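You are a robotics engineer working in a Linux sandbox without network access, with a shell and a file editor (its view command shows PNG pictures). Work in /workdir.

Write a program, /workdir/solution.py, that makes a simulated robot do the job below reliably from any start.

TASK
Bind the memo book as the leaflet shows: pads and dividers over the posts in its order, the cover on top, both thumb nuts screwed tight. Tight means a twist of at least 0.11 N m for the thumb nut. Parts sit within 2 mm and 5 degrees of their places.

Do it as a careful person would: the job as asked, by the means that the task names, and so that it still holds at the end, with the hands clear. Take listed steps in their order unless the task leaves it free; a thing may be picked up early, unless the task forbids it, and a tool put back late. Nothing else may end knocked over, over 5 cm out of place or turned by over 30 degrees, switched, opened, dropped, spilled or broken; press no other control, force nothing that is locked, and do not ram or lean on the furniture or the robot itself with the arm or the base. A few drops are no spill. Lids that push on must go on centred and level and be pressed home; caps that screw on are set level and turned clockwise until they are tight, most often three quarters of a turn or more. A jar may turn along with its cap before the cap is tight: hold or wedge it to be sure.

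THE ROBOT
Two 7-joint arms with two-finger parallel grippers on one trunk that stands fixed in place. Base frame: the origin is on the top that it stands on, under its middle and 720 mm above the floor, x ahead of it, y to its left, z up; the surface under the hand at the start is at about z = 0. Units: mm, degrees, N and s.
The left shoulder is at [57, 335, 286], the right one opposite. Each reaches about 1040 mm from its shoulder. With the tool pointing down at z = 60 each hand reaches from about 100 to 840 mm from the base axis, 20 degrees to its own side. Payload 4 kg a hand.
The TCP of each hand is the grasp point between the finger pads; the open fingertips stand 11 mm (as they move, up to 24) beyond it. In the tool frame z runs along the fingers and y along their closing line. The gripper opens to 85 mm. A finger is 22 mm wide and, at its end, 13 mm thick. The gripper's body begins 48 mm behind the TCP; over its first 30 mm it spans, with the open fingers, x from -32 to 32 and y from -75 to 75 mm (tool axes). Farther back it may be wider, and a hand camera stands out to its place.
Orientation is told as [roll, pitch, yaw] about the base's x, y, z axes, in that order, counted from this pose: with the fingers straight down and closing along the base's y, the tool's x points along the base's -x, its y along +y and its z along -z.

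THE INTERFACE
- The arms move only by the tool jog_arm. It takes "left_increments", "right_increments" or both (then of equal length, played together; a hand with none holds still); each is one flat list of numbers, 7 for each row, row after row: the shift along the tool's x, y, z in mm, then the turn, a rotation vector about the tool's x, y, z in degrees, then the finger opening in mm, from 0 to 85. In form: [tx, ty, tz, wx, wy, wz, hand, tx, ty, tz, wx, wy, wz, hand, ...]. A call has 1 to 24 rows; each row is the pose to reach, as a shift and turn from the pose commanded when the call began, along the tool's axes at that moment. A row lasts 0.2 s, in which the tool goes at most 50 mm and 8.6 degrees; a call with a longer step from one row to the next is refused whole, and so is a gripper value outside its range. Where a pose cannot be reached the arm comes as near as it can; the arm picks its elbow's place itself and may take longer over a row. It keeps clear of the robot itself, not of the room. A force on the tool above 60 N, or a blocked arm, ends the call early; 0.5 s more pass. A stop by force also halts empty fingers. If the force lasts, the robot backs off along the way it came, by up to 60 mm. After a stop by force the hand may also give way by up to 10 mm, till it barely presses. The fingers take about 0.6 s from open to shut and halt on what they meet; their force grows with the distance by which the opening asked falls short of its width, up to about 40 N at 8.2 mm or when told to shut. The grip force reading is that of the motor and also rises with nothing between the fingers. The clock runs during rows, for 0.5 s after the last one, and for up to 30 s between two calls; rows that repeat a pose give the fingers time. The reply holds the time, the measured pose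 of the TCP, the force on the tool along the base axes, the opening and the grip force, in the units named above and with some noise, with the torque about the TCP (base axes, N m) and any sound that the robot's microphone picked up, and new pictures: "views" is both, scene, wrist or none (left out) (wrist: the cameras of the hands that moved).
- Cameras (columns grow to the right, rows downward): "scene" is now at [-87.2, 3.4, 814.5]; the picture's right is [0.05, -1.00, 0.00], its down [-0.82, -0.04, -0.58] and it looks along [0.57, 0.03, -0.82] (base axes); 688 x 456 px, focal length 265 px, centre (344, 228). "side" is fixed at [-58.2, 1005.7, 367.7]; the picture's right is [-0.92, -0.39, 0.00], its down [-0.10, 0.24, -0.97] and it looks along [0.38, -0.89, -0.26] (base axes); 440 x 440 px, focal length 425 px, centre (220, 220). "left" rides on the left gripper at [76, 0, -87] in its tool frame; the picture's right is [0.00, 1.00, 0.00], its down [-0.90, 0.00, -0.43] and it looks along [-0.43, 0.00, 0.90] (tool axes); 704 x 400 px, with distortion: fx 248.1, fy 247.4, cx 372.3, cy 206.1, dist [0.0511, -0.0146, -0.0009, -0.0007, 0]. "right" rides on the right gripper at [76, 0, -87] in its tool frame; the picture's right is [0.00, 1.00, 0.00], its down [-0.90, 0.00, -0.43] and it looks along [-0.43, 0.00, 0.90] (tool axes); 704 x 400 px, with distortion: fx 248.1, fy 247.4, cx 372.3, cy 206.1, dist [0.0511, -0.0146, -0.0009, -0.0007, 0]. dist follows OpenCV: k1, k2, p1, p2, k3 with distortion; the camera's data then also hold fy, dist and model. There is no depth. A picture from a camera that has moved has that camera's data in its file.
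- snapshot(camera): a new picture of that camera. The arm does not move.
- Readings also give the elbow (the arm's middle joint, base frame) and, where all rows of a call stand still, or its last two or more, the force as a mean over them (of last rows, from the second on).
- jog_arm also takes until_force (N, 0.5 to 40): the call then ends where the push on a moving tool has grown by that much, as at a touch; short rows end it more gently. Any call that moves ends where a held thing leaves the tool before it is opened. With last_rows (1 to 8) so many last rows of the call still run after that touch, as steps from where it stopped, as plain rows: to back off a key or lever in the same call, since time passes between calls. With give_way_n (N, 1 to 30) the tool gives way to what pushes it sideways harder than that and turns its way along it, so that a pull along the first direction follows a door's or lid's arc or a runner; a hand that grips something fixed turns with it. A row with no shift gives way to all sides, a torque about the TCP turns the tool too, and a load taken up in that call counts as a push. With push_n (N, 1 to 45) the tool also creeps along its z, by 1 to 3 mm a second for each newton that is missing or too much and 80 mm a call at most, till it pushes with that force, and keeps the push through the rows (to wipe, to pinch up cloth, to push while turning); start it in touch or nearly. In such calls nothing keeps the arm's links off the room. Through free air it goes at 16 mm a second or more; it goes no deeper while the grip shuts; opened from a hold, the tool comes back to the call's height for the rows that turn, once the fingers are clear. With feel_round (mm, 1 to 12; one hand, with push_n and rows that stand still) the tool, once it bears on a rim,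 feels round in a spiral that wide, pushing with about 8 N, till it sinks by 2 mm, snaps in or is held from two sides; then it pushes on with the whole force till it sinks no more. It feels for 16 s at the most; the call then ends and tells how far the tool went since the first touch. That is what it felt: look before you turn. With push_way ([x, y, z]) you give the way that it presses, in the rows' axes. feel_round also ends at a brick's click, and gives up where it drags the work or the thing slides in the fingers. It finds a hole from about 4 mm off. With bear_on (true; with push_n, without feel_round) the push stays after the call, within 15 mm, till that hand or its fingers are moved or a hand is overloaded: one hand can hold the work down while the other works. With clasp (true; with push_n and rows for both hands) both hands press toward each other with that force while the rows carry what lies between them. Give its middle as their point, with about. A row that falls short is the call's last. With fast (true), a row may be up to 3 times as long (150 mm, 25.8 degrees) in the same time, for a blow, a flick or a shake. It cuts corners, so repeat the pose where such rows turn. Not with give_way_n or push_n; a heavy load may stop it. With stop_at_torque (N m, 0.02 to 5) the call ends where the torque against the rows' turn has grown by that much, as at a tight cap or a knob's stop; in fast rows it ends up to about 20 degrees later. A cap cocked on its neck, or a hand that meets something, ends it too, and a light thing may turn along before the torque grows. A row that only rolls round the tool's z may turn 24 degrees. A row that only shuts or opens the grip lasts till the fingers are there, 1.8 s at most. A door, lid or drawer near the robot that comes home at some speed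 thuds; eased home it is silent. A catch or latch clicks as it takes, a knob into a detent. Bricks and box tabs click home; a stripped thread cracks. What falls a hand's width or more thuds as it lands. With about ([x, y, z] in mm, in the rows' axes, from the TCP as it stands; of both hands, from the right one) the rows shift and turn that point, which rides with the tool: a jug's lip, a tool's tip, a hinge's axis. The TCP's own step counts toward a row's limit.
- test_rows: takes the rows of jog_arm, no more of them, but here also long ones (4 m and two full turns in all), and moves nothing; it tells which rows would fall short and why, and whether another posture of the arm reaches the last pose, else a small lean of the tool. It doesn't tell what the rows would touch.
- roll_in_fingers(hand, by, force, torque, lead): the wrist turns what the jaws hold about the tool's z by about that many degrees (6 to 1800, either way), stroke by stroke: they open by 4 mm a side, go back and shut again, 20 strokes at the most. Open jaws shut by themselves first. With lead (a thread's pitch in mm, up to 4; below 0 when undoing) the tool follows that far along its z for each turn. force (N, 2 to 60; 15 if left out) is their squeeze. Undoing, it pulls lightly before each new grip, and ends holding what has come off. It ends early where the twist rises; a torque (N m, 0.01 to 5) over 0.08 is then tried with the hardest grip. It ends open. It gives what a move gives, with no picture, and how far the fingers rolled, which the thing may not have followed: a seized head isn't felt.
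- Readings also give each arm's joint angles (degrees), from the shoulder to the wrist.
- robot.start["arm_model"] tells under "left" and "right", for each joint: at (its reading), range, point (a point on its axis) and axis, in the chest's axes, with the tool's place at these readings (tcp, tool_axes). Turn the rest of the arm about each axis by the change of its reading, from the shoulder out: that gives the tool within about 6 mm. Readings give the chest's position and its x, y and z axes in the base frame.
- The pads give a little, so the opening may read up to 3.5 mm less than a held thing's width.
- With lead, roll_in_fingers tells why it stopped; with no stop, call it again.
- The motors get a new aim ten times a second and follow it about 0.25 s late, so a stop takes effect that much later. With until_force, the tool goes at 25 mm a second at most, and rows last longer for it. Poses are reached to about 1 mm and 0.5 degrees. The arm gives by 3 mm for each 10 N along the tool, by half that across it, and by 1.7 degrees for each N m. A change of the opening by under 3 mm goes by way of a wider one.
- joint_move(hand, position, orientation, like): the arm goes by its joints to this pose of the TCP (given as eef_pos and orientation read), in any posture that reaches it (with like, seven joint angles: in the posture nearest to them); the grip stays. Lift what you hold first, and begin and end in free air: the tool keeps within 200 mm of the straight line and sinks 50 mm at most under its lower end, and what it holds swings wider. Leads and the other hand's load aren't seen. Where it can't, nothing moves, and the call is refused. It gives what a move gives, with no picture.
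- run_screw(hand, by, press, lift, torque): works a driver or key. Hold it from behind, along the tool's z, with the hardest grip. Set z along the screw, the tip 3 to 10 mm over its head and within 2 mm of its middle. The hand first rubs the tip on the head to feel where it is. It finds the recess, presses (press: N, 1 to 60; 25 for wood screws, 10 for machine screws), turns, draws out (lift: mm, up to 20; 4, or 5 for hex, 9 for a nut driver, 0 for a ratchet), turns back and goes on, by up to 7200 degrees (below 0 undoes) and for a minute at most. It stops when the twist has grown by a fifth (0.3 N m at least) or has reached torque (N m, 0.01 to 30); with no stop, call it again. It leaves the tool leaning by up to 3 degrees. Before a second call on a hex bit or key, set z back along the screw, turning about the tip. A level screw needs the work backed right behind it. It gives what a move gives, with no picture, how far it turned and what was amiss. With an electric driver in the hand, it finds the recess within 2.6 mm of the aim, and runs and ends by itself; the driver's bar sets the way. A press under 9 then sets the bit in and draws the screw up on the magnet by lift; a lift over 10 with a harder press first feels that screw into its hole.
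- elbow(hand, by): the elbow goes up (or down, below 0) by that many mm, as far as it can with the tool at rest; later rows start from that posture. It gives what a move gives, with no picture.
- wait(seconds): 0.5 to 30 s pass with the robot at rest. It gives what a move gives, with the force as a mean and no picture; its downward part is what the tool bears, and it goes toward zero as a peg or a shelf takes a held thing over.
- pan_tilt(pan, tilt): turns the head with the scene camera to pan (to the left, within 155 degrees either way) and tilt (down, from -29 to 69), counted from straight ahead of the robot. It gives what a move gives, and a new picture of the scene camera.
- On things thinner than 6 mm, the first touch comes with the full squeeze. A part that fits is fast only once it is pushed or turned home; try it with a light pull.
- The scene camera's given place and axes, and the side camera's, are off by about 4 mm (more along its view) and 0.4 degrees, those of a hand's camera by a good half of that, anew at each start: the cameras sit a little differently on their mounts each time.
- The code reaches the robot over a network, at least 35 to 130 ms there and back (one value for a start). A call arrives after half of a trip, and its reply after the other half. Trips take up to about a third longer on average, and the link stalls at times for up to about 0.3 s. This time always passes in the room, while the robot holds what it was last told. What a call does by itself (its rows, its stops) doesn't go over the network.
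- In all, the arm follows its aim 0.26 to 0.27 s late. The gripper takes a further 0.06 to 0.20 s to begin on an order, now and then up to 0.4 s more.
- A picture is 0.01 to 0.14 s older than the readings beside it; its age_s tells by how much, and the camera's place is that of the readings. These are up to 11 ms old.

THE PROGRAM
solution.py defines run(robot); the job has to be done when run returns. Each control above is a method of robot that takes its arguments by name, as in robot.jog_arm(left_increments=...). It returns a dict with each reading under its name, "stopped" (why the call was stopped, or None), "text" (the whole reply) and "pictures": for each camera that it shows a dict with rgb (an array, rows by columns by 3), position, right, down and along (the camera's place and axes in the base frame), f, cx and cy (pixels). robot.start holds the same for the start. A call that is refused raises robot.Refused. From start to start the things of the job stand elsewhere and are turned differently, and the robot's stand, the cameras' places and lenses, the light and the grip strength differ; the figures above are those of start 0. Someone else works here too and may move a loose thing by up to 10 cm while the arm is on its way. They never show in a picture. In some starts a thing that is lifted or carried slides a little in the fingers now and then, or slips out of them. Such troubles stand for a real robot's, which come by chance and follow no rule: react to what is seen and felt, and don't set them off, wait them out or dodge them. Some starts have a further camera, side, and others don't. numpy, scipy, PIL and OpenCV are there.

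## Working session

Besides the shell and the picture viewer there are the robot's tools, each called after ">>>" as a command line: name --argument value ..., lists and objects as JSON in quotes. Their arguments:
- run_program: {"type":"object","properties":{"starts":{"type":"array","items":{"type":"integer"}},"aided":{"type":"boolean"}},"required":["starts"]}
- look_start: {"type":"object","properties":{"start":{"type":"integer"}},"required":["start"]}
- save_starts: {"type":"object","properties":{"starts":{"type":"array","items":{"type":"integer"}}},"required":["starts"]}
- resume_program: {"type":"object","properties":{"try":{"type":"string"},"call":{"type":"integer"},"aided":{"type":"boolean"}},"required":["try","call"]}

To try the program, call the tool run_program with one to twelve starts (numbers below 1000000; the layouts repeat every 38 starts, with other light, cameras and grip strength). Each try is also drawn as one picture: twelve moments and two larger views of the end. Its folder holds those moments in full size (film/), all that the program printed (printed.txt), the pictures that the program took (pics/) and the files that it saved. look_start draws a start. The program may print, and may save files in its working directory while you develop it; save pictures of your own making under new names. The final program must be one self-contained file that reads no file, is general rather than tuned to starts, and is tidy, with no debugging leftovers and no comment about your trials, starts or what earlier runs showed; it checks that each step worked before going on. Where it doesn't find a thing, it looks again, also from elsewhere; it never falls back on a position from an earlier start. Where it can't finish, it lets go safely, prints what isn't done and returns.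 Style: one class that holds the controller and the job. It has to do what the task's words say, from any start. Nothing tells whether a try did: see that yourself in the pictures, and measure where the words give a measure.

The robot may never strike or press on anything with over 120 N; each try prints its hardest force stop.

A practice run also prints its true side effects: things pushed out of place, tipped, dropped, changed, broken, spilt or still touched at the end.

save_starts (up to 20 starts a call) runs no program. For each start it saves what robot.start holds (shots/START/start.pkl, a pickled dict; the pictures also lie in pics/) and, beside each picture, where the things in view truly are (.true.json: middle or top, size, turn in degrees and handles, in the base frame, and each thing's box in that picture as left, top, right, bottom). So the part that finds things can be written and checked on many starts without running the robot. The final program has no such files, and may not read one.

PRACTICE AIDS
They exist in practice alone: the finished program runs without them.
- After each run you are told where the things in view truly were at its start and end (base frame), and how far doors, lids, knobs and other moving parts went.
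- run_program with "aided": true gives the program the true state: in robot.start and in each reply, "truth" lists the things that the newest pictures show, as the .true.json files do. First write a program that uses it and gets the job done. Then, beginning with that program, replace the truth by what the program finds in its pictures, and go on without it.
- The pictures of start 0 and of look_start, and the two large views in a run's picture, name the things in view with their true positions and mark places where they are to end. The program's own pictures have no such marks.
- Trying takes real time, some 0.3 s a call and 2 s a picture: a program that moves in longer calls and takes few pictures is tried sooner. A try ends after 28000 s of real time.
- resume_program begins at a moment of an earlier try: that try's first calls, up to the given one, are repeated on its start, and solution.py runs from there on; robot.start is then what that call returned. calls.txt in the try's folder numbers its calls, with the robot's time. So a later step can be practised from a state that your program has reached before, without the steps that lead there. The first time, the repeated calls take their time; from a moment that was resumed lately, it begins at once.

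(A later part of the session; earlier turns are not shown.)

```bash
cd /workdir; grep -nE "DROP|next move|=take_in|start_nut|=pick|ready_for|search|set_down$" runs/035_start312/log.txt | awk '$0 ~ /nut/ || $0 ~ /set_down/' | tail -n 90 | cut -c1-230
```

```text
82: 408.6    =take_in 2items [279.4 -39.    0. ] 220 -> None orange(282.0,-9.3,9.0 y-94 t7.6)s0.94 err[-0.4  0.3 -1.1]y0t-0 nut(236.9,-241.9,7.2 y0 t0.0)s0.93 err[-0.1  0.1 -0.8]y0t0 nut(338.2,38.7,7.1 y-0 t0.0)s0.87 err[ 0.2 -0.3
84: 419.6   =take_in 2items [282.   -9.3   9. ] 160 -> None orange(281.9,-9.5,9.3 y-94 t7.9)s0.94 err[-0.6  0.  -0.8]y0t-0 nut(337.5,38.7,7.5 y0 t0.0)s0.82 err[-0.5 -0.3 -0.5]y0t0
129: 517.3    =take_in 2items [ 288.4 -171.7    0. ] 220 -> None purple(204.7,-443.2,19.7 y-89 t0.8)s0.95 err[-0.2  0.3  0.7]y-0t1 yellow(273.0,-199.9,17.9 y-79 t12.3)s0.87 err[1.  0.1 0.9]y-1t0 nut(338.6,38.4,7.0 y-0 t0.0)s0.93 e
131: 531.8   =take_in 2items [ 273.  -199.9   17.9] 160 -> None yellow(272.8,-199.9,17.6 y-78 t12.0)s0.92 err[0.8 0.1 0.6]y0t-0 nut(236.9,-241.9,7.4 y0 t0.0)s0.90 err[-0.1  0.1 -0.6]y0t0
176: 634.6    =take_in 2items [ 308.5 -195.3    0. ] 220 -> None teal(318.7,-223.7,16.8 y-90 t13.2)s0.96 err[-0.2 -0.   0.3]y0t0 nut(236.4,-241.9,7.2 y-0 t0.0)s0.84 err[-0.6  0.1 -0.8]y0t0
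178: 653.6   =take_in 2items [ 318.7 -223.7   16.8] 160 -> None teal(319.0,-223.4,17.6 y-90 t12.2)s0.96 err[0.1 0.2 1.2]y0t-1 nut(237.1,-242.1,7.7 y0 t0.0)s0.93 err[ 0.1 -0.1 -0.3]y0t0
235: 838.8    =take_in 2items [258.  -36.8   0. ] 220 -> None green(252.8,-25.3,7.9 y14 t8.3)s0.88 err[-0.2 -0.3 -0.1]y0t0 nut(236.8,-241.9,7.4 y-0 t0.0)s0.92 err[-0.2  0.1 -0.6]y0t0 nut(338.3,38.6,7.2 y-0 t0.0)s0.81 err[ 0.3 -0.4
237: 851.4   =take_in 2items [252.8 -25.3   7.9] 160 -> None green(252.7,-25.1,7.6 y14 t8.4)s0.91 err[-0.3 -0.1 -0.4]y0t0 nut(338.3,38.9,6.8 y0 t0.0)s0.86 err[ 0.3 -0.1 -1.2]y0t0
282: 989.9    =take_in 2items [ 287.8 -132.3    0. ] 220 -> None purple(275.8,-158.2,36.4 y-94 t0.5)s0.95 err[-0.6 -0.7 -0.6]y0t1 nut(337.4,37.9,7.3 y0 t0.0)s0.91 err[-0.6 -1.1 -0.7]y0t0 nut(236.1,-242.1,7.3 y0 t0.0)s0.82 err[-0.9
284:1005.8   =take_in 2items [ 275.8 -158.2   36.4] 160 -> None purple(276.2,-158.0,36.5 y-94 t0.4)s0.94 err[-0.2 -0.5 -0.4]y0t0 nut(236.6,-242.2,7.0 y-0 t0.0)s0.90 err[-0.4 -0.2 -1. ]y0t0
329:1100.1    =take_in 2items [ 314.1 -172.9    0. ] 220 -> None blue(326.8,-195.5,25.6 y-131 t39.4)s0.94 err[-0.2  0.5 -0.4]y-0t-1 nut(338.5,38.6,7.0 y-0 t0.0)s0.91 err[ 0.5 -0.4 -1. ]y0t0 nut(237.0,-241.9,7.5 y0 t0.0)s0.86 err[ 
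331:1114.7   =take_in 2items [ 326.8 -195.5   25.6] 160 -> None blue(327.0,-195.3,26.4 y-131 t40.1)s0.93 err[0.  0.7 0.4]y-0t0 nut(236.9,-241.3,7.5 y0 t0.0)s0.87 err[-0.1  0.7 -0.5]y0t0
376:1237.0    =take_in 2items [338.5 -48.6   0. ] 220 -> None cover(350.7,-40.8,9.4 y-94 t11.8)s0.91 err[-1.3  0.2  1.4]y0t1 nut(337.8,38.7,6.9 y-0 t0.0)s0.86 err[-0.2 -0.3 -1.1]y0t0 nut(236.2,-241.9,7.4 y-0 t0.0)s0.84 err[-0.8  0
378:1256.7   =take_in 2items [350.7 -40.8   9.4] 160 -> None cover(352.1,-40.7,7.0 y-94 t10.7)s0.96 err[ 0.1  0.3 -1. ]y0t-0 nut(338.6,38.5,7.3 y0 t0.0)s0.82 err[ 0.6 -0.5 -0.7]y0t0
400:1291.5  bring nut start_nut
401:1291.5   next move[nut(236.2,-241.9,7.4 y-0 t0.0) s0.84 book=True ['l0.0', 'l0.2', 'r6.0', 'r6.9'] grasp[l<236.2,-241.9,28.0 y90 t0> c0.0 u0 p-0 r0 o41 b11.0]] 1.6s
402:1296.4   =take_in 2items [ 236.2 -241.9    7.4] 160 -> None nut(236.9,-242.2,7.2 y0 t0.0)s0.88 err[-0.1 -0.2 -0.8]y0t0
403:1296.4   next move[nut(236.9,-242.2,7.2 y0 t0.0) s0.88 book=True ['l0.0', 'l0.2', 'r6.0', 'r7.1'] grasp[l<236.9,-242.2,27.8 y90 t0> c0.0 u0 p0 r0 o41 b11.0]] 1.3s
412:1315.8   start_nut
413:1321.1    DROP nut d83 (278.0,-149.5,81.0 y18 t0.5) stack 49.0 []
415:1321.1   =start_nut -> False 
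416:1321.1   next move[nut(338.6,38.5,7.3 y0 t0.0) s0.82 book=True ['l0.0', 'l0.2', 'r0.4', 'r0.5'] grasp[l<338.6,38.5,27.9 y105 t0> c0.0 u-0 p0 r-0 o41 b11.0]] 0.5s
417:1325.4   =take_in 2items [338.6  38.5   7.3] 160 -> None nut(338.4,38.5,7.3 y-0 t0.0)s0.90 err[ 0.4 -0.5 -0.7]y0t0 missing [] nuts1
418:1325.4   next move[nut(338.4,38.5,7.3 y-0 t0.0) s0.90 book=True ['l0.0', 'l0.2', 'r0.4', 'r0.5'] grasp[l<338.4,38.5,27.9 y105 t0> c0.0 u-0 p0 r-0 o41 b11.0]] 0.7s
427:1344.2   start_nut
435:1386.8   =start_nut -> True 
436:1386.8  bring nut start_nut
437:1386.8   search nut
438:1400.1    =take_in 2items [306.9 -77.    0. ] 220 -> None nut(234.4,-250.6,10.3 y-129 t90.0)s0.87 err[-0.6  0.4 -0.7]y0t-0
439:1400.1   next move[nut(234.4,-250.6,10.3 y-129 t90.0) s0.87 book=True ['l9.6', 'l9.8', 'r18.1', 'r21.0'] grasp[l<234.4,-250.6,31.0 y-39 t0> c9.6 u-21 p0 r-90 o35 b11.0]] 1.3s
440:1412.6   =take_in 2items [ 234.4 -250.6   10.3] 160 -> None nut(234.5,-251.0,10.7 y76 t90.0)s0.87 err[-0.5 -0.  -0.3]y0t-0
441:1412.6   next move[nut(234.5,-251.0,10.7 y76 t90.0) s0.87 book=True ['l6.9', 'r7.2', 'l9.6', 'r11.9'] grasp[l<237.0,-241.0,28.6 y-104 t30> c6.9 u-18 p60 r-0 o41 b11.0]] 1.2s
451:1449.5   set_down
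455:1459.6   next move[nut(251.1,-260.6,7.5 y0 t0.0) s0.87 book=True ['l0.0', 'l0.0', 'r5.5', 'r6.3'] grasp[l<251.1,-260.6,28.1 y-15 t0> c0.0 u0 p0 r0 o41 b11.0]] 1.6s
456:1464.5   =take_in 2items [ 251.1 -260.6    7.5] 160 -> None nut(252.6,-260.8,10.2 y75 t90.0)s0.85 err[-0.4  0.2 -0.8]y0t-0
457:1464.5   next move[nut(252.6,-260.8,10.2 y75 t90.0) s0.85 book=True ['l6.9', 'r7.2', 'l9.9', 'r12.0'] grasp[l<255.3,-250.9,28.1 y-105 t30> c6.9 u-18 p60 r-0 o41 b11.0]] 1.1s
467:1493.5   set_down
471:1504.9   next move[nut(269.8,-259.6,7.5 y0 t0.0) s0.85 book=True ['l0.0', 'l0.0', 'r5.0', 'r5.1'] grasp[l<269.8,-259.6,28.1 y165 t0> c0.0 u0 p0 r0 o41 b11.0]] 1.7s
472:1509.9   =take_in 2items [ 269.8 -259.6    7.5] 160 -> None nut(271.5,-259.5,10.5 y75 t90.0)s0.89 err[ 0.5  0.5 -0.5]y0t-0
473:1509.9   next move[nut(271.5,-259.5,10.5 y75 t90.0) s0.89 book=True ['l6.9', 'r7.2', 'l9.5', 'r11.1'] grasp[l<274.2,-249.5,28.4 y-105 t30> c6.9 u-18 p60 r0 o41 b11.0]] 1.4s
483:1539.9   set_down
487:1552.7   next move[nut(270.6,-259.9,7.5 y0 t0.0) s0.89 book=True ['l0.0', 'l0.0', 'r5.0', 'r5.1'] grasp[l<270.6,-259.9,28.1 y-15 t0> c0.0 u0 p0 r0 o41 b11.0]] 1.5s
488:1557.6   =take_in 2items [ 270.6 -259.9    7.5] 160 -> None nut(272.5,-260.6,10.4 y75 t90.0)s0.90 err[-0.5  0.4 -0.6]y0t-0
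489:1557.6   next move[nut(272.5,-260.6,10.4 y75 t90.0) s0.90 book=True ['l6.9', 'r7.2', 'l9.9', 'r11.1'] grasp[l<275.2,-250.6,28.3 y-105 t30> c6.9 u-18 p60 r-0 o41 b11.0]] 1.3s
499:1593.6   set_down
503:1603.6   next move[nut(269.1,-260.0,7.5 y0 t0.0) s0.90 book=True ['l0.0', 'l0.0', 'r5.0', 'r5.1'] grasp[l<269.1,-260.0,28.1 y-15 t0> c0.0 u0 p0 r0 o41 b11.0]] 1.4s
504:1608.3   =take_in 2items [ 269.1 -260.     7.5] 160 -> None nut(268.6,-260.1,10.4 y74 t90.0)s0.87 err[-0.4 -0.1  0.4]y0t-0
505:1608.3   next move[nut(268.6,-260.1,10.4 y74 t90.0) s0.87 book=True ['l6.9', 'r7.2', 'l9.9', 'r11.1'] grasp[l<271.5,-250.2,28.3 y-106 t30> c6.9 u-18 p60 r-0 o41 b11.0]] 1.3s
515:1639.3   set_down
519:1651.1   next move[nut(269.3,-260.2,7.5 y0 t0.0) s0.87 book=True ['l0.0', 'l0.0', 'r5.0', 'r5.1'] grasp[l<269.3,-260.2,28.1 y165 t0> c0.0 u0 p0 r0 o41 b11.0]] 1.5s
520:1655.8   =take_in 2items [ 269.3 -260.2    7.5] 160 -> None nut(269.7,-259.8,10.5 y73 t90.0)s0.89 err[0.7 0.2 0.5]y0t-0
521:1655.8   next move[nut(269.7,-259.8,10.5 y73 t90.0) s0.89 book=True ['l6.9', 'r7.2', 'l9.5', 'r11.1'] grasp[l<272.8,-249.9,28.4 y-107 t30> c6.9 u-18 p60 r-0 o41 b11.0]] 0.8s
531:1679.5   set_down
535:1688.9   next move[nut(270.6,-260.6,7.5 y0 t0.0) s0.89 book=True ['l0.0', 'l0.0', 'r5.0', 'r5.1'] grasp[l<270.6,-260.6,28.1 y165 t0> c0.0 u0 p0 r0 o41 b11.0]] 1.5s
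536:1693.6   =take_in 2items [ 270.6 -260.6    7.5] 160 -> None nut(269.9,-260.0,10.3 y72 t90.0)s0.88 err[-0.1 -0.   0.3]y0t-0
537:1693.6   next move[nut(269.9,-260.0,10.3 y72 t90.0) s0.88 book=True ['l6.9', 'r7.2', 'l9.5', 'r11.1'] grasp[l<273.0,-250.2,28.2 y-108 t30> c6.9 u-18 p60 r-0 o41 b11.0]] 1.2s
547:1718.4   set_down
551:1728.9   next move[nut(269.1,-259.5,7.5 y0 t0.0) s0.88 book=True ['l0.0', 'l0.0', 'r5.0', 'r5.1'] grasp[l<269.1,-259.5,28.1 y165 t0> c0.0 u0 p0 r0 o41 b11.0]] 1.4s
552:1733.6   =take_in 2items [ 269.1 -259.5    7.5] 160 -> None nut(269.1,-258.9,10.5 y73 t90.0)s0.87 err[0.1 0.1 0.5]y0t-0
553:1733.6   next move[nut(269.1,-258.9,10.5 y73 t90.0) s0.87 book=True ['l6.9', 'r7.2', 'l9.5', 'r11.1'] grasp[l<272.2,-249.1,28.3 y-107 t30> c6.9 u-18 p60 r-0 o41 b11.0]] 1.3s
562:1758.0   search nut
563:1761.5    =take_in 2items [ 269.5 -256.9    0. ] 220 -> None nut(61.7,-191.5,7.5 y0 t0.0)s0.85 err[ 1.7  1.5 -3.5]y0t-90
564:1761.5   next move[nut(61.7,-191.5,7.5 y0 t0.0) s0.85 book=True ['l25.9', 'r26.7', 'l27.4', 'r33.1'] grasp[l<71.4,-191.5,25.7 y-180 t28> c25.9 u10 p152 r-0 o41 b10.1]] 2.1s
565:1769.3   =take_in 2items [  61.7 -191.5    7.5] 160 -> None nut(60.4,-192.3,10.3 y-107 t90.0)s0.92 err[ 0.4  0.7 -0.7]y0t-0
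566:1769.3   next move[nut(60.4,-192.3,10.3 y-107 t90.0) s0.92 book=True ['l11.4', 'l11.6'] grasp[l<60.4,-192.3,31.0 y163 t0> c11.4 u-21 p0 r90 o35 b11.0]] 0.8s
576:1788.7   set_down
580:1799.7   next move[nut(149.6,-160.3,7.5 y0 t0.0) s0.92 book=True ['l0.0', 'l0.0', 'r6.5', 'r7.2'] grasp[l<149.6,-160.3,28.1 y165 t0> c0.0 u0 p0 r0 o41 b11.0]] 1.2s
581:1805.5   =take_in 2items [ 149.6 -160.3    7.5] 160 -> None nut(162.3,-163.4,10.7 y-109 t90.0)s0.89 err[ 0.3  0.6 -0.3]y0t-0
582:1805.5   next move[nut(162.3,-163.4,10.7 y-109 t90.0) s0.89 book=True ['l9.6', 'l9.9', 'r20.3'] grasp[l<162.3,-163.4,31.4 y161 t0> c9.6 u-21 p0 r90 o35 b11.0]] 1.3s
592:1825.3   set_down
596:1834.8   next move[nut(187.6,-140.5,7.5 y0 t0.0) s0.89 book=True ['l0.0', 'l0.0', 'r5.0', 'r5.6'] grasp[l<187.6,-140.5,28.1 y165 t0> c0.0 u0 p0 r0 o41 b11.0]] 1.1s
597:1839.1   =take_in 2items [ 187.6 -140.5    7.5] 160 -> None nut(184.5,-139.3,10.9 y73 t90.0)s0.92 err[ 0.5 -0.3 -0.1]y0t-0
598:1839.1   next move[nut(184.5,-139.3,10.9 y73 t90.0) s0.92 book=True ['l6.6', 'r6.9', 'l9.4', 'r12.9'] grasp[l<188.4,-126.6,26.6 y-107 t40> c6.6 u-16 p50 r0 o41 b11.0]] 0.9s
608:1865.9   set_down
612:1877.7   next move[nut(190.4,-139.8,7.5 y0 t0.0) s0.92 book=True ['l0.0', 'l0.2', 'r5.0', 'r5.5'] grasp[l<190.4,-139.8,28.1 y75 t0> c0.0 u0 p0 r0 o41 b11.0]] 1.6s
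613:1883.8   =take_in 2items [ 190.4 -139.8    7.5] 160 -> None nut(191.7,-136.4,7.3 y-0 t0.0)s0.90 err[-0.3 -0.4 -0.7]y0t0
614:1883.8   next move[nut(191.7,-136.4,7.3 y-0 t0.0) s0.90 book=True ['l0.0', 'l0.2', 'r5.0', 'r5.5'] grasp[l<191.7,-136.4,28.0 y75 t0> c0.0 u-0 p0 r-0 o41 b11.0]] 1.4s
623:1902.9   start_nut
624:1907.5    DROP nut d63 (256.4,-149.5,82.3 y23 t0.2) stack 49.0 [([17.0, 41.0, 60.0], -156.0, 0), ([-90.0, -5.0, 8.0], 10.0, 180)]
626:1907.5   =start_nut -> False 
627:1907.5   search nut
628:1911.1    =take_in 2items [ 256.4 -149.5    0. ] 220 -> None nut(200.3,-124.6,7.7 y-0 t0.0)s0.91 err[ 0.3  0.4 -0.3]y0t-180
629:1911.1   next move[nut(200.3,-124.6,7.7 y-0 t0.0) s0.91 book=True ['l25.7', 'l25.8', 'r26.0', 'r26.1'] grasp[l<208.7,-129.5,25.9 y150 t28> c25.7 u8 p152 r0 o41 b10.4]] 3.2s
630:1918.9   =take_in 2items [ 200.3 -124.6    7.7] 160 -> None nut(200.2,-124.4,7.9 y-0 t0.0)s0.92 err[ 0.2  0.6 -0.1]y0t-180
631:1918.9   next move[nut(200.2,-124.4,7.9 y-0 t0.0) s0.92 book=True ['l25.3', 'l25.4', 'r25.8', 'r25.9'] grasp[l<208.6,-129.2,26.1 y150 t28> c25.3 u8 p152 r0 o41 b10.6]] 2.5s
641:1940.7   set_down
651:1959.1   next move[nut(148.7,-119.3,7.5 y0 t0.0) s0.92 book=True ['l0.0', 'l0.2', 'r5.1', 'r5.6'] grasp[l<148.7,-119.3,28.1 y60 t0> c0.0 u0 p0 r0 o41 b11.0]] 1.7s
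652:1965.3   =take_in 2items [ 148.7 -119.3    7.5] 160 -> None nut(150.5,-118.5,10.2 y-120 t90.0)s0.88 err[0.5 0.5 0.2]y0t-0
653:1965.3   next move[nut(150.5,-118.5,10.2 y-120 t90.0) s0.88 book=True ['l9.2', 'l9.7', 'r19.2'] grasp[l<148.7,-121.6,30.5 y60 t10> c9.2 u-20 p80 r-0 o41 b11.0]] 1.3s
663:1984.8   set_down
```

```bash
cd /workdir; cat dev/parts/o_pick.py
```

```text
    # ------------------------------------------------------------------------------------- choosing the next grasp

    def seat_for(self, name, grip, width, ground):
        """The lowest height to which the fingers can take a sheet on the posts."""
        seat = self.stack_top() + max(0.4, overhang(name, grip, width) + 0.7)
        tool = self.on_posts(name, seat) @ inverse(grip)
        return seat + max(0.0, -finger_room(ground, tool[None], (width, width + 10), 1)[0])

    def screwing_pose(self, hand, post, height):
        """The upright tool over a post, with the wrist in the middle of its range."""
        place = apply(self.book, [*HOLES[post], height - BOOK_FACE])
        return tool_pose(place, heading(place - self.arms[hand].shoulder) + 180)

    def free_post(self):
        return next(post for post in range(len(HOLES)) if post not in self.started)

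    def strain_at_book(self, hand, name, grip, width, ground, slack=0.0):
        """The strain with which a hand brings a thing, as it holds it, to the book; infinite where it cannot."""
        if name == "nut":
            upright = abs(level_pitch(grip)) < 3 + 2 * slack and not by_its_ends(grip)
            return self.strain(hand, self.screwing_pose(hand, self.free_post(), 75), 40) if upright else np.inf
        low, high = (self.on_posts(name, bottom) @ inverse(grip) for bottom in (self.stack_top(), POST_TOP + 20))
        awkward = abs(inverse(grip)[0, 3]) > 40 + 4 * slack or tilt_of(low[:3, 2]) > 24 + 2 * slack
        if awkward or not within_reach(self.arms[hand], low) \
                or self.seat_for(name, grip, width, ground) > min(POST_TOP - 5.5, self.stack_top() + 9) + slack:
            return np.inf
        return max(self.strain(hand, low, width + 10), self.strain(hand, high, width))

    def ground_at_book(self, but=()):
        return height_map(self.solids(but, book=False), self.book[:3, 3])

    def strain_of_descent(self, hand, tool, opening, solids):
        """The strain with which a hand comes down to a pose among the things on the table; infinite where it cannot."""
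        strain = self.strain(hand, tool, opening, by_feel=True)
        if strain == np.inf or not within_reach(self.arms[hand], shifted(tool, UP * 110)) \
                or clearance([tool], HAND_BODY, [TABLE, *solids]) < 5:
            return np.inf
        way = self.way_up(tool, opening)
        return max(strain, 3 * ramp(way.gap, 8, 0), self.strain(hand, way.high)) if way.gap > 0 else np.inf

    def cost_of_misses(self, tool):
        """Grasps and shoves that have gone wrong count against others like them."""
        return 2.5 * sum(same_grasp(tool, miss) for miss in self.misses)

    def grasps(self, thing, for_book, without=None, hands=HANDS):
        """For each hand and each way round, the best grasp that it can reach; the cheapest first."""
        solids, at_book = self.solids((thing, without)), self.ground_at_book((thing, without))
        plans = grasps_of(thing, height_map(solids, thing.pose[:3, 3]))
        for plan in plans:
            plan.cost += self.cost_of_misses(plan.tool)
        plans.sort(key=lambda plan: plan.cost)
        options = []
        for hand, flip in itertools.product(hands, (STILL, HALF_TURN)):
            best, yaw = None, yaw_and_lean(self.pose(hand))[0]
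            for plan in itertools.islice((plan for plan in plans if within_reach(self.arms[hand], plan.tool)), 400):
                if best and plan.cost >= best.cost:
                    break
                grasp = altered(plan, hand=hand, tool=plan.tool @ flip, grip=flip @ plan.grip)
                grasp.cost += abs(wrap(yaw_and_lean(grasp.tool)[0] - yaw)) / 400
                grasp.cost += abs(level_pitch(grasp.grip) - setting_pitch(grasp.grip)) / 5
                limit = best.cost if best else np.inf
                if grasp.cost < limit:
                    grasp.cost += self.strain_of_descent(hand, grasp.tool, grasp.opening, solids)
                if for_book and grasp.cost < limit:
                    grasp.cost += min(3.5, self.strain_at_book(hand, thing.name, grasp.grip, grasp.width, at_book))
                best = grasp if grasp.cost < limit else best
            if best:
                best.cost += 0.4 * self.hands_by_reach(thing.pose[:3, 3]).index(hand)
                options.append(best)
        return sorted(options, key=lambda grasp: grasp.cost)

    def best_push(self, sheet, for_book):
        """The shove after which a sheet is easiest to take, if a hand can give it."""
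        solids, best, options = self.solids([sheet]), SimpleNamespace(cost=np.inf), []
        for push in sheet_pushes(sheet, height_map(solids + self.room(), sheet.pose[:3, 3], 170)):
            option = SimpleNamespace(cost=np.inf)
            for (extra, tool), hand, flip in itertools.product(push.tools, HANDS, (STILL, HALF_TURN)):
                cost = push.cost + extra + self.cost_of_misses(tool) + 0.3 * (hand != self.active)
                if cost < option.cost:
                    cost += max(self.strain_of_descent(hand, pose @ flip, 0, solids)
                                for pose in (tool, shifted(tool, push.shift)))
                if cost < option.cost:
                    option = altered(push, hand=hand, tool=tool @ flip, cost=cost)
            options.append(option)
        for option in sorted(options, key=lambda option: option.cost):
            if option.cost + 1 >= best.cost:
                break
            then = self.grasps(SimpleNamespace(name=sheet.name, pose=option.result), for_book, without=sheet)
            option.cost += then[0].cost if then else np.inf
            best = min(best, option, key=lambda each: each.cost)
        return best

    def hinders_binding(self, thing):
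        points = apply(thing.pose, face_points(thing.name, 0)) if thing.name != "nut" else corners_of(thing)
        return (self.over_book(points, 146, 62) | self.over_book(points, 50, 90)).any()

    def next_move(self, wanted):
        """What to do next: take the wanted thing, put another aside for it, or shove it to where it can be taken."""
        thing = next((other for other in self.loose_things() if self.hinders_binding(other)), wanted)
        for _ in range(4):
            above = [other for other in self.loose_things()
                     if other is not thing and thing.name != "nut" and lies_on(other, thing)]
            thing = max(above, key=lambda other: other.pose[2, 3], default=thing)
        for_book = thing is wanted
        move = SimpleNamespace(thing=thing, for_book=for_book, grasps=self.grasps(thing, for_book), push=None)
        cost = move.grasps[0].cost if move.grasps else 30.0
        for other in self.loose_things() if cost > 5.5 else ():
            if other is not thing and gap_between(other, thing) < 24 and (other.name == "nut" or not any(
                    lies_on(upper, other) for upper in self.loose_things() if upper is not other)):
                aside, then = self.grasps(other, False), self.grasps(thing, for_book, without=other)
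                if aside and then and max(aside[0].cost, then[0].cost) + 2 < cost:
                    move = SimpleNamespace(thing=other, for_book=False, grasps=aside, push=None)
                    cost = max(aside[0].cost, then[0].cost)
        if cost > 6.5 and thing.name != "nut" and not stands_steeply(thing.pose) and thing.views is self.close_views:
            push = self.best_push(thing, for_book)
            if push.cost + 1 < cost:
                return SimpleNamespace(thing=thing, for_book=False, grasps=[], push=push)
        return move

    def prepare_move(self, name):
        """The next move toward binding a thing, once what it takes has been seen from close by."""
        self.close_views, inspected = [], []
        for thing in self.loose_things():
            thing.views = None
        for _ in range(12):
            if self.wanted(name) is None:
                self.search(name)
            if self.wanted(name) is None:
                raise RuntimeError(f"the {title(name)} was not found")
            self.last_places[name] = self.wanted(name).pose[:3, 3]
            move = self.next_move(self.wanted(name))
            again = inspected.count(move.thing.name)
            settled = move.thing.score > 0.7 and (move.grasps or move.push)
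            if move.thing.views is self.close_views and (settled or again > 1):
                return move
            self.inspect(move.thing, move.grasps[0] if move.grasps else None, 90 * again)
            inspected.append(move.thing.name)
        raise RuntimeError(f"the {title(name)} could not be seen clearly")

    # ---------------------------------------------------------------------------------- taking up and putting down

    def still_there(self, thing, view):
        """Checks in a last picture that a thing lies where it did, and refines its pose; a steep one shows no face."""
        if thing.name != "nut" and stands_steeply(thing.pose):
            return True
        views, cover = [view, *thing.views], self.cards() + self.book_boxes()
        if thing.name == "nut":
            fresh = fit_nut([view], thing.pose, cover)
            refined = right_way_round(views, fit_nut(views, fresh.pose, cover, (2.5,)).pose, cover)
        else:
            fresh = fit_sheet([view], thing.name, [thing.pose], cover, (4, 4, 3, 3, 3, 3), (9, 5, 2.5, 2.5))
            fresh = in_any_light([view], fresh, thing.pose, cover)
            refined = fit_outline(views, SHEET_OUTLINES[thing.name], fresh.pose, (3, 3, 4, 4, 4, 3), (4, 2.5),
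                                  material_of(thing.name), cover)
        if fresh.score < 0.6 * thing.score or np.linalg.norm((fresh.pose - thing.pose)[:2, 3]) > 4:
            return False
        thing.pose = refined
        return True

    def reach_down(self, hand, tool, opening, short=1.5):
        """Lowers the fingers to a pose beside a thing and tells whether they got there without meeting anything."""
        if not self.align(hand, self.way_up(tool, opening).near, opening=opening, until_force=6):
            return False
        if self.creep(hand, tool, 3.5, 10):
            self.move(hand, tool, hold=1)
        return (inverse(tool) @ self.pose(hand))[2, 3] > -short

    def withdraw(self, hand):
        """Takes empty fingers back up from among the things."""
        way = self.way_up(self.pose(hand), self.opening[hand])
        self.jog(hand, line(self.pose(hand), way.near, 15) + line(way.near, way.high, 15))

    def shove(self, sheet, push):
        """Slides a sheet along with the shut fingertips."""
        hand = push.hand
        self.take_turn(hand)
        self.misses.append(push.tool)
        if self.travel(hand, self.way_up(push.tool, 0).high, opening=85, look=True) \
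                and self.still_there(sheet, self.view(hand)):
            if self.reach_down(hand, push.tool, 0, short=4):
                self.creep(hand, shifted(self.pose(hand), push.shift), 6, 0)
                self.move(hand, shifted(self.pose(hand), -3 * unit(push.shift)))
                sheet.pose = push.result
            self.withdraw(hand)

    def go_above(self, grasps, anew):
        """Brings a hand, from afar or from nearby, above the first of some grasps that it can get to; returns that."""
        options = {"opening": 85, "look": True} if anew else {"height": 0}
        for grasp in grasps:
            if anew:
                self.take_turn(grasp.hand)
            if self.travel(grasp.hand, self.way_up(grasp.tool, grasp.opening).high, **options):
                return grasp
        self.misses += [grasp.tool for grasp in grasps]
        return None

    def pick(self, move):
        """Takes a thing up and tells whether it is in the hand then."""
        thing, grasp = move.thing, self.go_above(move.grasps, anew=True)
        if grasp is None or not self.still_there(thing, self.view(grasp.hand)):
            return False
        hand, grasp = grasp.hand, self.go_above(self.grasps(thing, move.for_book, hands=[grasp.hand]), anew=False)
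        if grasp is None:
            return False
        narrowest, widest = sorted((grasp.width, width_of(thing.name)))
        if self.reach_down(hand, grasp.tool, grasp.opening) and self.set_opening(hand, grasp.width - 9) \
                and narrowest - 4 < self.width(hand) < widest + 5:
            grip = inverse(self.pose(hand)) @ grasp.tool @ grasp.grip
            self.held = SimpleNamespace(hand=hand, name=thing.name, thing=thing, width=self.width(hand),
                                        grip=shifted(grip, [0, -grip[1, 3], 0]))
            self.sheets.pop(thing.name, None)
            self.nuts = [nut for nut in self.nuts if nut is not thing]
            way = self.way_up(self.pose(hand), self.width(hand), UP)
            if self.creep(hand, way.near, 15, 0):
                self.move(hand, way.high, 15, hold=1, look=True)
            if self.still_held():
                return True
        else:
            self.set_opening(hand, grasp.opening)
            self.withdraw(hand)
        self.misses.append(grasp.tool)
        return False

    def held_pose(self):
        return self.pose(self.held.hand) @ self.held.grip

    def held_bottom(self):
        """The height of the middle of the held thing's underside."""
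        return self.held_pose()[2, 3] - (NUT_HEIGHT if self.held.name == "nut" else SHEET_SIZE[self.held.name][2]) / 2

    def still_held(self):
        """Feels whether the thing is still in the fingers, and looks how it sits there now."""
        held, view = self.held, self.view(self.held.hand)
        self.last_places[held.name] = self.held_pose()[:3, 3]
        if self.width(held.hand) < held.width - 4.5:
            self.held = None
            return False
        fit = fit_held(view, held.name, self.held_pose())
        if fit.score > 0.5:
            held.grip = inverse(view.tool) @ fit.pose
        return True

    def carry(self, goal):
        """Takes the held thing to a tool pose, just over the posts' height; tells whether it got there."""
        held = self.held
        self.raise_elbow(held.hand)
        arrived = self.travel(held.hand, goal, POST_TOP + 8 + hanging_depth(held, self.pose(held.hand)), look=True)
        return self.still_held() and arrived

    def let_go(self):
        held, self.held = self.held, None
        self.set_opening(held.hand, held.width + 11)
        self.move(held.hand, self.pose(held.hand) @ frame((0, 0, -25)), 8)

    def plain_grips(self, name):
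        """The hands and grips by which a thing that lies on the bare table can be bound, with their costs."""
        height = NUT_HEIGHT if name == "nut" else SHEET_SIZE[name][2]
        thing, at_book = SimpleNamespace(name=name, pose=frame(UP * height / 2), standing=True), self.ground_at_book()
        plans = [plan for plan in grasps_of(thing, height_map([], np.zeros(3)))
                 if plan.opening > plan.width + 12 and plan.cost < 2.4
                 and abs(plan.tool[0, 3]) < 10 and abs(plan.tool[2, 1]) < 0.01]
        plans = {(round(level_pitch(plan.grip)), round(heading(plan.tool[:3, 0]) / 90)): plan
                 for plan in sorted(plans, key=lambda plan: -plan.cost)}
        grips = [(plan.cost + self.strain_at_book(hand, name, flip @ plan.grip, plan.width, at_book),
                  hand, plan.tool @ flip)
                 for plan, hand, flip in itertools.product(plans.values(), HANDS, (STILL, HALF_TURN))]
        return sorted((grip for grip in grips if grip[0] < np.inf), key=lambda grip: grip[0])

    def free_places(self):
        """Yields tool poses that set the held thing on the bare table, first those from which it is easily bound."""
        held, here, grips = self.held, self.pose(self.held.hand), self.plain_grips(self.held.name)
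        ground = height_map(self.solids() + self.room(), self.bench[:3, 3], 540, 5.0)
        needed = grid(*(np.arange(-half, half + 1, 10) for half in ((40, 40) if held.name == "nut" else (70, 50))), [0])
        spots = apply(self.bench, grid(np.arange(-260, 200, 20), np.arange(-460, 461, 20), [0]))
        spots, yaw, options = spots[spots[:, 0] > 130], yaw_and_lean(here)[0], []
        costs = np.linalg.norm(spots - here[:3, 3], axis=1) + 0.5 * np.linalg.norm(spots - self.bench[:3, 3], axis=1)
        for turned in range(-180, 180, 30):
            free = height_at(ground, spots[:, None] + needed @ turn(UP * (yaw + turned)).T, 10).max(1) == 0
            options += [(cost + abs(turned), turned, tuple(spot)) for cost, spot in zip(costs[free], spots[free])]
        options.sort()
        for allowed in (grips[0][0] + 0.8, grips[0][0] + 2.5, None) if grips else (None,):
            for _, turned, spot in options[:60] + options[60::7]:
                tool = setting_tool(held, yaw + turned)
                tool = shifted(tool, spot - (tool @ held.grip)[:3, 3] * [1, 1, 0] + UP * hanging_depth(held, tool))
                lying = frame(spot, turn(UP * heading((tool @ held.grip)[:3, 0])))
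                if self.strain(held.hand, tool, held.width + 11) >= 2.5 \
                        or self.strain(held.hand, shifted(tool, UP * 60), held.width) >= 2.5:
                    continue
                if allowed is None or any(cost + self.strain(hand, lying @ grip) < allowed
                                          for cost, hand, grip in grips if cost < allowed):
                    yield tool

    def set_down(self):
        """Lays the held thing on the table; where no free place can be reached, on what is under it."""
        held = self.held
        for tool in itertools.islice(self.free_places(), 0, 30, 5):
            if self.carry(shifted(tool, UP * 60)) or self.held is None:
                break
        if self.held is None:
            return
        here = self.pose(held.hand)
        self.creep(held.hand, shifted(here, -UP * (here[2, 3] - hanging_depth(held, here) + 3)), 3, 11)
        place, along = self.held_pose()[:3, 3] * [1, 1, 0], heading(self.held_pose()[:3, 0])
        self.let_go()
        self.last_places[held.name] = place
        thing = altered(held.thing, views=None, standing=True)
        if held.name == "nut":
            thing.pose = frame(place + UP * NUT_HEIGHT / 2)
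            self.nuts.append(thing)
        else:
            thing.pose = frame(place + UP * SHEET_SIZE[held.name][2] / 2, turn(UP * along))
            thing.fits = {material_of(held.name): SimpleNamespace(name=held.name, pose=thing.pose, score=thing.score)}
            self.sheets[held.name] = thing
```

```bash
cd /workdir; cat dev/parts/g_grasp.py
```

```text
# ------------------------------------------------------------------------------------------------- planning grasps

HAND_BODY = hand_spheres(0)[6:]
TABLE = box(frame((0, 0, -50)), (4000, 4000, 100))


def title(name):
    return {"cover": "front cover", "nut": "thumb nut"}.get(name) or f"{name} {'pad' if name in PADS else 'divider'}"


def width_of(name):
    return 2 * NUT_RADIUS if name == "nut" else SHEET_SIZE[name][1]


def boxes_of(thing):
    """Boxes that fill a sheet, a nut or a wooden board."""
    pose = thing.pose
    if thing.name == "nut":
        return [box(pose, (2 * NUT_RADIUS, 2 * NUT_RADIUS, NUT_HEIGHT))]
    if thing.name == "rest":
        return [box(pose, REST_SIZE), *(box(pose @ frame((0, y, 9)), (REST_SIZE[0], 8, 12)) for y in (-50, 50))]
    if thing.name == "nut board":
        return [box(pose, NUT_BOARD_SIZE), *(box(pose @ frame((x, 0, 8)), (24, 8, 8)) for x in (-28, 28))]
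    tabs = [box(pose @ frame((65.5, TAB_PLACE[thing.name], 0)), (13, 18, 2))] if thing.name in DIVIDERS else []
    return [sheet_box(thing), *tabs]


def corners_of(thing):
    return np.vstack([apply(pose, grid(*[(-1, 1)] * 3) * half) for pose, half in boxes_of(thing)])


def gap_between(first, second):
    return min(box_distance(corners_of(one), solid).min() for one, other in ((first, second), (second, first))
               for solid in boxes_of(other))


def height_map(solids, centre, radius=120, cell=1.0):
    """The height of the table or of the highest box on it, over a square round a place."""
    steps = np.arange(-radius, radius + cell, cell)
    feet = np.dstack([*np.meshgrid(centre[0] + steps, centre[1] + steps), np.zeros((len(steps),) * 2)])
    heights = np.zeros(feet.shape[:2], np.float32)
    for pose, half in solids:
        if box_distance(centre, (pose, half)) < radius * 1.5:
            foot, reach = apply(inverse(pose), feet), 1 / np.where(np.abs(pose[2, :3]) < 1e-6, 1e-6, pose[2, :3])
            first, second = (-half - foot) * reach, (half - foot) * reach
            enter, leave = np.minimum(first, second).max(-1), np.maximum(first, second).min(-1)
            heights = np.maximum(heights, np.where(enter < leave, leave, 0).astype(np.float32))
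    return SimpleNamespace(corner=centre[:2] - radius, cell=cell, heights={0: heights})


def height_at(ground, points, margin=0):
    """The ground's height under points, with everything on it widened by a margin."""
    if margin not in ground.heights:
        size = 2 * round(margin / ground.cell) + 1
        ground.heights[margin] = cv2.dilate(ground.heights[0],
                                            cv2.getStructuringElement(cv2.MORPH_ELLIPSE, (size, size)))
    heights = ground.heights[margin]
    cells = np.clip(np.round((points[..., :2] - ground.corner) / ground.cell).astype(int), 0, len(heights) - 1)
    return heights[cells[..., 1], cells[..., 0]]


def lies_on(upper, lower):
    """Whether a thing lies on a sheet, wholly or with an edge."""
    if upper.name == "nut":
        points = upper.pose[None, :3, 3]
    else:
        length, width, height = SHEET_SIZE[upper.name]
        points = apply(upper.pose, grid(np.linspace(-1, 1, 40) * (length / 2 - 2),
                                        np.linspace(-1, 1, 20) * (width / 2 - 2), [height / 2]))
    under = height_at(height_map(boxes_of(lower), lower.pose[:3, 3], 80), points)
    bias = 3 * ((lower.name in DIVIDERS) - (upper.name in DIVIDERS))
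    return bool(under.any() and (points[:, 2] - under)[under > 0].mean() + bias > 1)


def underside_of(name):
    length, width, height = SHEET_SIZE[name]
    return grid(np.linspace(-1, 1, 30) * (length / 2 - 1.5), np.linspace(-1, 1, 14) * (width / 2 - 1.5), [-height / 2])


def grounded(sheet, ground):
    """A sheet's pose, moved a little till it rests on the ground; quite level where the ground is so."""
    flat = dropped(sheet.name, sheet.pose, ground)
    if tilt_of(flat[:3, 2]) < 0.2 and max(pose_gap(flat, sheet.pose)) < 3:
        return flat
    underside = apply(sheet.pose, underside_of(sheet.name))
    gap = (underside[:, 2] - height_at(ground, underside)).min()
    return shifted(sheet.pose, -UP * gap) if -3 < gap < 4 else sheet.pose


def dropped(name, pose, ground):
    """The pose in which a sheet would come to rest on the ground under a pose."""
    level, points = frame(pose[:3, 3] * [1, 1, 0], turn(UP * heading(pose[:3, 0]))), underside_of(name) * [1, 1, 0]
    rise_x, rise_y, height = linprog(UP, -(points + UP), -height_at(ground, apply(level, points)),
                                     bounds=(None, None)).x
    return level @ frame(UP * (height + SHEET_SIZE[name][2] / 2), turn(np.degrees(np.arctan([rise_y, -rise_x, 0]))))


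def finger_points(opening):
    """Points on both fingertips and on the fingers' outer sides, in the tool frame."""
    half, tip = opening / 2, fingertip(opening)
    finger = np.vstack([grid(np.linspace(-11, 11, 6), half + np.linspace(0.5, 9.5, 4), [tip]),
                        *(grid((-x, 0, x), [half + y], [tip - z])
                          for x, y, z in ((11, 13, 7), (13, 18, 28), (20, 26, 40)))])
    return np.vstack([finger, finger * [1, -1, 1]])


def finger_room(ground, tools, openings, margin, table=0.0):
    """How much farther each tool could go along its z before its fingers meet the table or come near a thing on it."""
    fingers = np.vstack([finger_points(opening) for opening in openings])
    points = apply_each(tools, fingers)
    heights = height_at(ground, points, margin)
    return (points[..., 2] - np.where(heights > 0, heights + 0.4, table)).min(1) / -tools[:, 2, 2]


def weigh_grasps(ground, tools, costs, width, opening, full_bite, enough):
    """The tools as grasps, each drawn back as far as the ground needs it; fingertips may bear lightly on the table."""
    room, sure_room, depth = (np.minimum(0, finger_room(ground, tools, (width, opening), margin, table))
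                              for margin, table in ((1, 0), (3, 0), (1, -0.8)))
    bite = full_bite + room
    costs = costs + 10 * ramp(bite, enough, 0) + 2.5 * ramp(room - sure_room, 0, enough) + 0.5 * ramp(room, 0, -5)
    return [SimpleNamespace(tool=tools[i] @ frame((0, 0, depth[i])), cost=costs[i], width=width, opening=opening,
                            bite=bite[i]) for i in np.flatnonzero(bite > max(1.3, enough - 6))]


def sheet_grasps(name, pose, ground):
    """Ways to take a sheet across its width: along it, rolled about its length and pitched about the closing line.

    Square fingertips do not grip with their very ends, but pitched ones grip with their lowest corners.
    """
    _, width, height = SHEET_SIZE[name]
    offsets, grasps = np.arange(-52, 53, 4.0), []
    upright_roll = np.degrees(np.arctan2(-pose[2, 1], pose[2, 2]))
    wanted = min(height + 2.7, 6.5)
    rolls = sorted({0, -2.5, 2.5, -5, 5, *np.round(upright_roll * np.array([0.25, 0.5, 0.75, 1]))})
    for roll, pitch in itertools.product(rolls, range(-30, 31, 10)):
        rotation = turn([roll, 0, 0]) @ turn([0, pitch, 0]) @ TOOL_DOWN
        rims = np.array([[0, -width, height], [0, width, height]]) / 2 @ rotation
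        span = np.abs(rotation[:, 1]) @ [0, width, height]
        depth = (rims[:, 2] - rims[:, 0] * rotation[0, 2] / rotation[0, 0]).max() + wanted - fingertip(span)
        tools = np.array([pose @ frame((x, 0, 0), rotation) @ frame((0, 0, depth)) for x in offsets])
        costs = (offsets / 28) ** 2 + abs(roll) / 9 + abs(pitch) / 14 + tilt_of(tools[0, :3, 2]) / 60
        bite = wanted + (11 * np.tan(np.radians(abs(pitch))) if pitch else -1.8)
        for play, extra in ((13, 0), (7, 0.9)) if tilt_of(tools[0, :3, 2]) < 42 else ():
            grasps += weigh_grasps(ground, tools, costs + extra, span, span + play, bite, min(height, 4.5))
    return grasps


def pinch_grasps(sheet, ground):
    """Ways to take a sheet that stands steeply on a long side: by its two faces, over its upper edge."""
    _, width, height = SHEET_SIZE[sheet.name]
    upper, offsets = np.sign(sheet.pose[2, 1]), np.arange(-32, 33, 8.0)
    over_edge = frame(rotation=turn([90 * upper, 0, 0])) @ frame((0, 0, 15 - fingertip(height)))
    tools = np.array([sheet.pose @ frame((x, upper * width / 2, 0)) @ over_edge for x in offsets])
    return [grasp for play, extra in ((24, 1), (12, 2))
            for grasp in weigh_grasps(ground, tools, (offsets / 28) ** 2 + extra, height, height + play, 15.0, 11.0)]


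def nut_grasps(nut, ground):
    """Ways to take a nut by its round side; a lying one is taken at a slant, so that the wrist can turn it upright.

    One that has rolled against something can only be taken by its ends, and laid down where there is more room.
    """
    middle, axis, grasps = nut.pose[:3, 3], heading(nut.pose[:3, 2]), []
    if nut.standing:
        kinds = [(grid(np.arange(0, 180, 15), (0, -15, 15, -28, 28), [0]), 2 * NUT_RADIUS, 0)]
    else:
        kinds = [(grid([axis], (-15, 0, 10, 20, 30, 40, 50), [0]), 2 * NUT_RADIUS, 0),
                 (grid([axis + 90], (0, -15, 15), (0, -4, 4, -7, 7)), NUT_HEIGHT, 6)]
    for (ways, width, dearer), (play, extra) in itertools.product(kinds, ((20, 0), (9, 1))):
        tools = np.array([tool_pose(middle, yaw, pitch) @ frame((x, 0, 3.5 - fingertip(width)))
                          for yaw, pitch, x in ways])
        costs = np.abs(ways[:, 1:]) @ [1 / 14, 1 / 10] + dearer + extra
        grasps += weigh_grasps(ground, tools, costs, width, width + play, 11.0, 11.0)
    return grasps


def grasps_of(thing, ground):
    """All ways to take a thing, each with the thing's pose in the hand."""
    if thing.name == "nut":
        pose, grasps = thing.pose, nut_grasps(thing, ground)
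    elif stands_steeply(thing.pose):
        pose, grasps = thing.pose, pinch_grasps(thing, ground)
    else:
        pose = grounded(thing, ground)
        grasps = sheet_grasps(thing.name, pose, ground)
    for grasp in grasps:
        grasp.grip = inverse(grasp.tool) @ pose
    return grasps


def pushing_tools(spot, facing, shifts, ground, highest):
    """Poses, upright or leaning and with their costs, from which the shut fingertips can sweep low over a spot."""
    tools = []
    for ahead, aside in ((0, 0), (0, 25), (0, -25), (25, 0), (25, 25), (25, -25)):
        rotation = turn(ahead * np.cross(UP, facing) + aside * facing) @ tool_pose(spot, heading(facing))[:3, :3]
        tool = frame(spot - (16 + ahead / 6) * facing, rotation) @ frame((0, 0, -fingertip(0)))
        room = finger_room(ground, np.array([shifted(tool, shift) for shift in shifts]), [0], 2, 0.5).min()
        tool = shifted(tool, UP * rotation[2, 2] * room)
        if apply(tool, finger_points(0))[:, 2].min() < highest:
            tools.append((np.hypot(ahead, aside) / 30, tool))
    return tools


def slide(name, pose, spot, step, ground, count):
    """The poses through which a pushed sheet slides, step by step, till it meets an edge or has to climb.

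    A long side sticks to the finger that pushes it: if it had to rise, the sheet would be stood on its edge.
    """
    poses, stay_low = [pose], [(0, 0, 0)] + [spot] * int(abs(spot[1]) > SHEET_SIZE[name][1] / 2 - 1)
    while len(poses) <= count:
        underside, then = apply(poses[-1], underside_of(name)) + step, dropped(name, shifted(poses[-1], step), ground)
        rise = (apply(then, stay_low) - apply(pose, stay_low))[:, 2].max()
        if (height_at(ground, underside) > np.maximum(underside[:, 2], 0) + 2).any() or rise > 1.5:
            break
        poses.append(then)
    return poses


def sheet_pushes(sheet, ground):
    """Ways to shove a sheet with the shut fingertips, each with the pose in which it would then lie."""
    pose, half, pushes = grounded(sheet, ground), np.array(SHEET_SIZE[sheet.name]) / 2, []
    sides = [(0, -1), (1, -1), (1, 1)] + [(0, 1)] * (sheet.name not in DIVIDERS)
    for (axis, sign), slant in itertools.product(sides, (0, -18, 18)):
        inward = -sign * np.eye(3)[axis]
        spot = -half[axis] / np.cos(np.radians(slant)) * (turn(UP * slant) @ inward) + UP * half[2]
        facing = unit(pose[:3, :3] @ inward * [1, 1, 0])
        step = 5 * turn(UP * slant) @ facing
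        poses = slide(sheet.name, pose, spot, step, ground, 17)
        for count in range(6, len(poses) - 1, 5):
            shifts = np.outer(range(count + 2), step)
            highest = min(apply(each, spot)[2] for each in poses[:count + 1]) - 1.3
            tools = pushing_tools(apply(pose, spot) * [1, 1, 0], facing, shifts, ground, highest)
            cost = 2 + count / 10 + abs(slant) / 30
            pushes.append(SimpleNamespace(tools=tools, shift=shifts[-1], result=poses[count], cost=cost))
    return pushes


def overhang(name, grip, width):
    """How far the fingertips stand out under a sheet that they hold."""
    tips = apply(inverse(grip), grid((-11, 11), (-width / 2, width / 2), [fingertip(width)]))
    return -tips[:, 2].min() - SHEET_SIZE[name][2] / 2


def by_its_ends(grip):
    """Whether the fingers hold a nut by its ends, or a sheet by its faces."""
    return abs(grip[1, 2]) > 0.95


def level_pitch(grip):
    """The tool's pitch at which a held sheet's length is level, or a held nut upright."""
    return 0.0 if by_its_ends(grip) else np.degrees(np.arctan2(grip[0, 2], -grip[2, 2]))


def setting_pitch(grip):
    """As near to that as the table lets the hand and its camera come."""
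    return float(np.clip(level_pitch(grip), -35, 55))


def setting_tool(held, yaw):
    """How the tool is turned to lay a held thing down; a sheet held by its faces leans, so as to lie face up."""
    roll = -35 * np.sign(held.grip[1, 2]) if held.name != "nut" and by_its_ends(held.grip) else 0
    return tool_pose((0, 0, 0), yaw, setting_pitch(held.grip)) @ frame(rotation=turn([roll, 0, 0]))


def hanging_depth(held, tool):
    """How far the fingertips or the held thing reach below the TCP."""
    corners = corners_of(SimpleNamespace(name=held.name, pose=tool @ held.grip))
    return tool[2, 3] - np.vstack([corners, apply(tool, finger_points(held.width))])[:, 2].min()


def same_grasp(first, second):
    return np.linalg.norm((first - second)[:3, 3]) < 11 and abs(first[:3, 1] @ second[:3, 1]) > 0.97


def fit_held(view, name, guess):
    """A thing between the fingers, which may have slid or swung since it was last seen there."""
    if name == "nut":
        leeway, slips = (1.2, 1.2, 1.5, 1, 1, 0), [shifted(guess, z * view.tool[:3, 2]) for z in (0, 6)]
        poses = [fit_outline([view], NUT_OUTLINE, slip, leeway, (8, 4, 2.5), "brass") for slip in slips]
        fits = [SimpleNamespace(pose=pose, score=support([view], NUT_OUTLINE, pose, "brass").rim) for pose in poses]
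        return fits[int(fits[1].score > fits[0].score + 0.1)]
    near = fit_sheet([view], name, [guess], leeway=(4, 1, 3, 4, 4, 1), reaches=(6, 4, 2.5, 2.5))
    if near.score > 0.8:
        return near
    slips = [guess @ frame((x, 0, 0), turn([0, pitch, 0]))
             for x, pitch in itertools.product((0, -9, 9, -18, 18), (0, -10, 10))]
    slid = fit_sheet([view], name, slips, leeway=(10, 1, 5, 8, 10, 1), reaches=(16, 8, 4, 2.5))
    return max(near, slid, key=lambda fit: fit.score)
```

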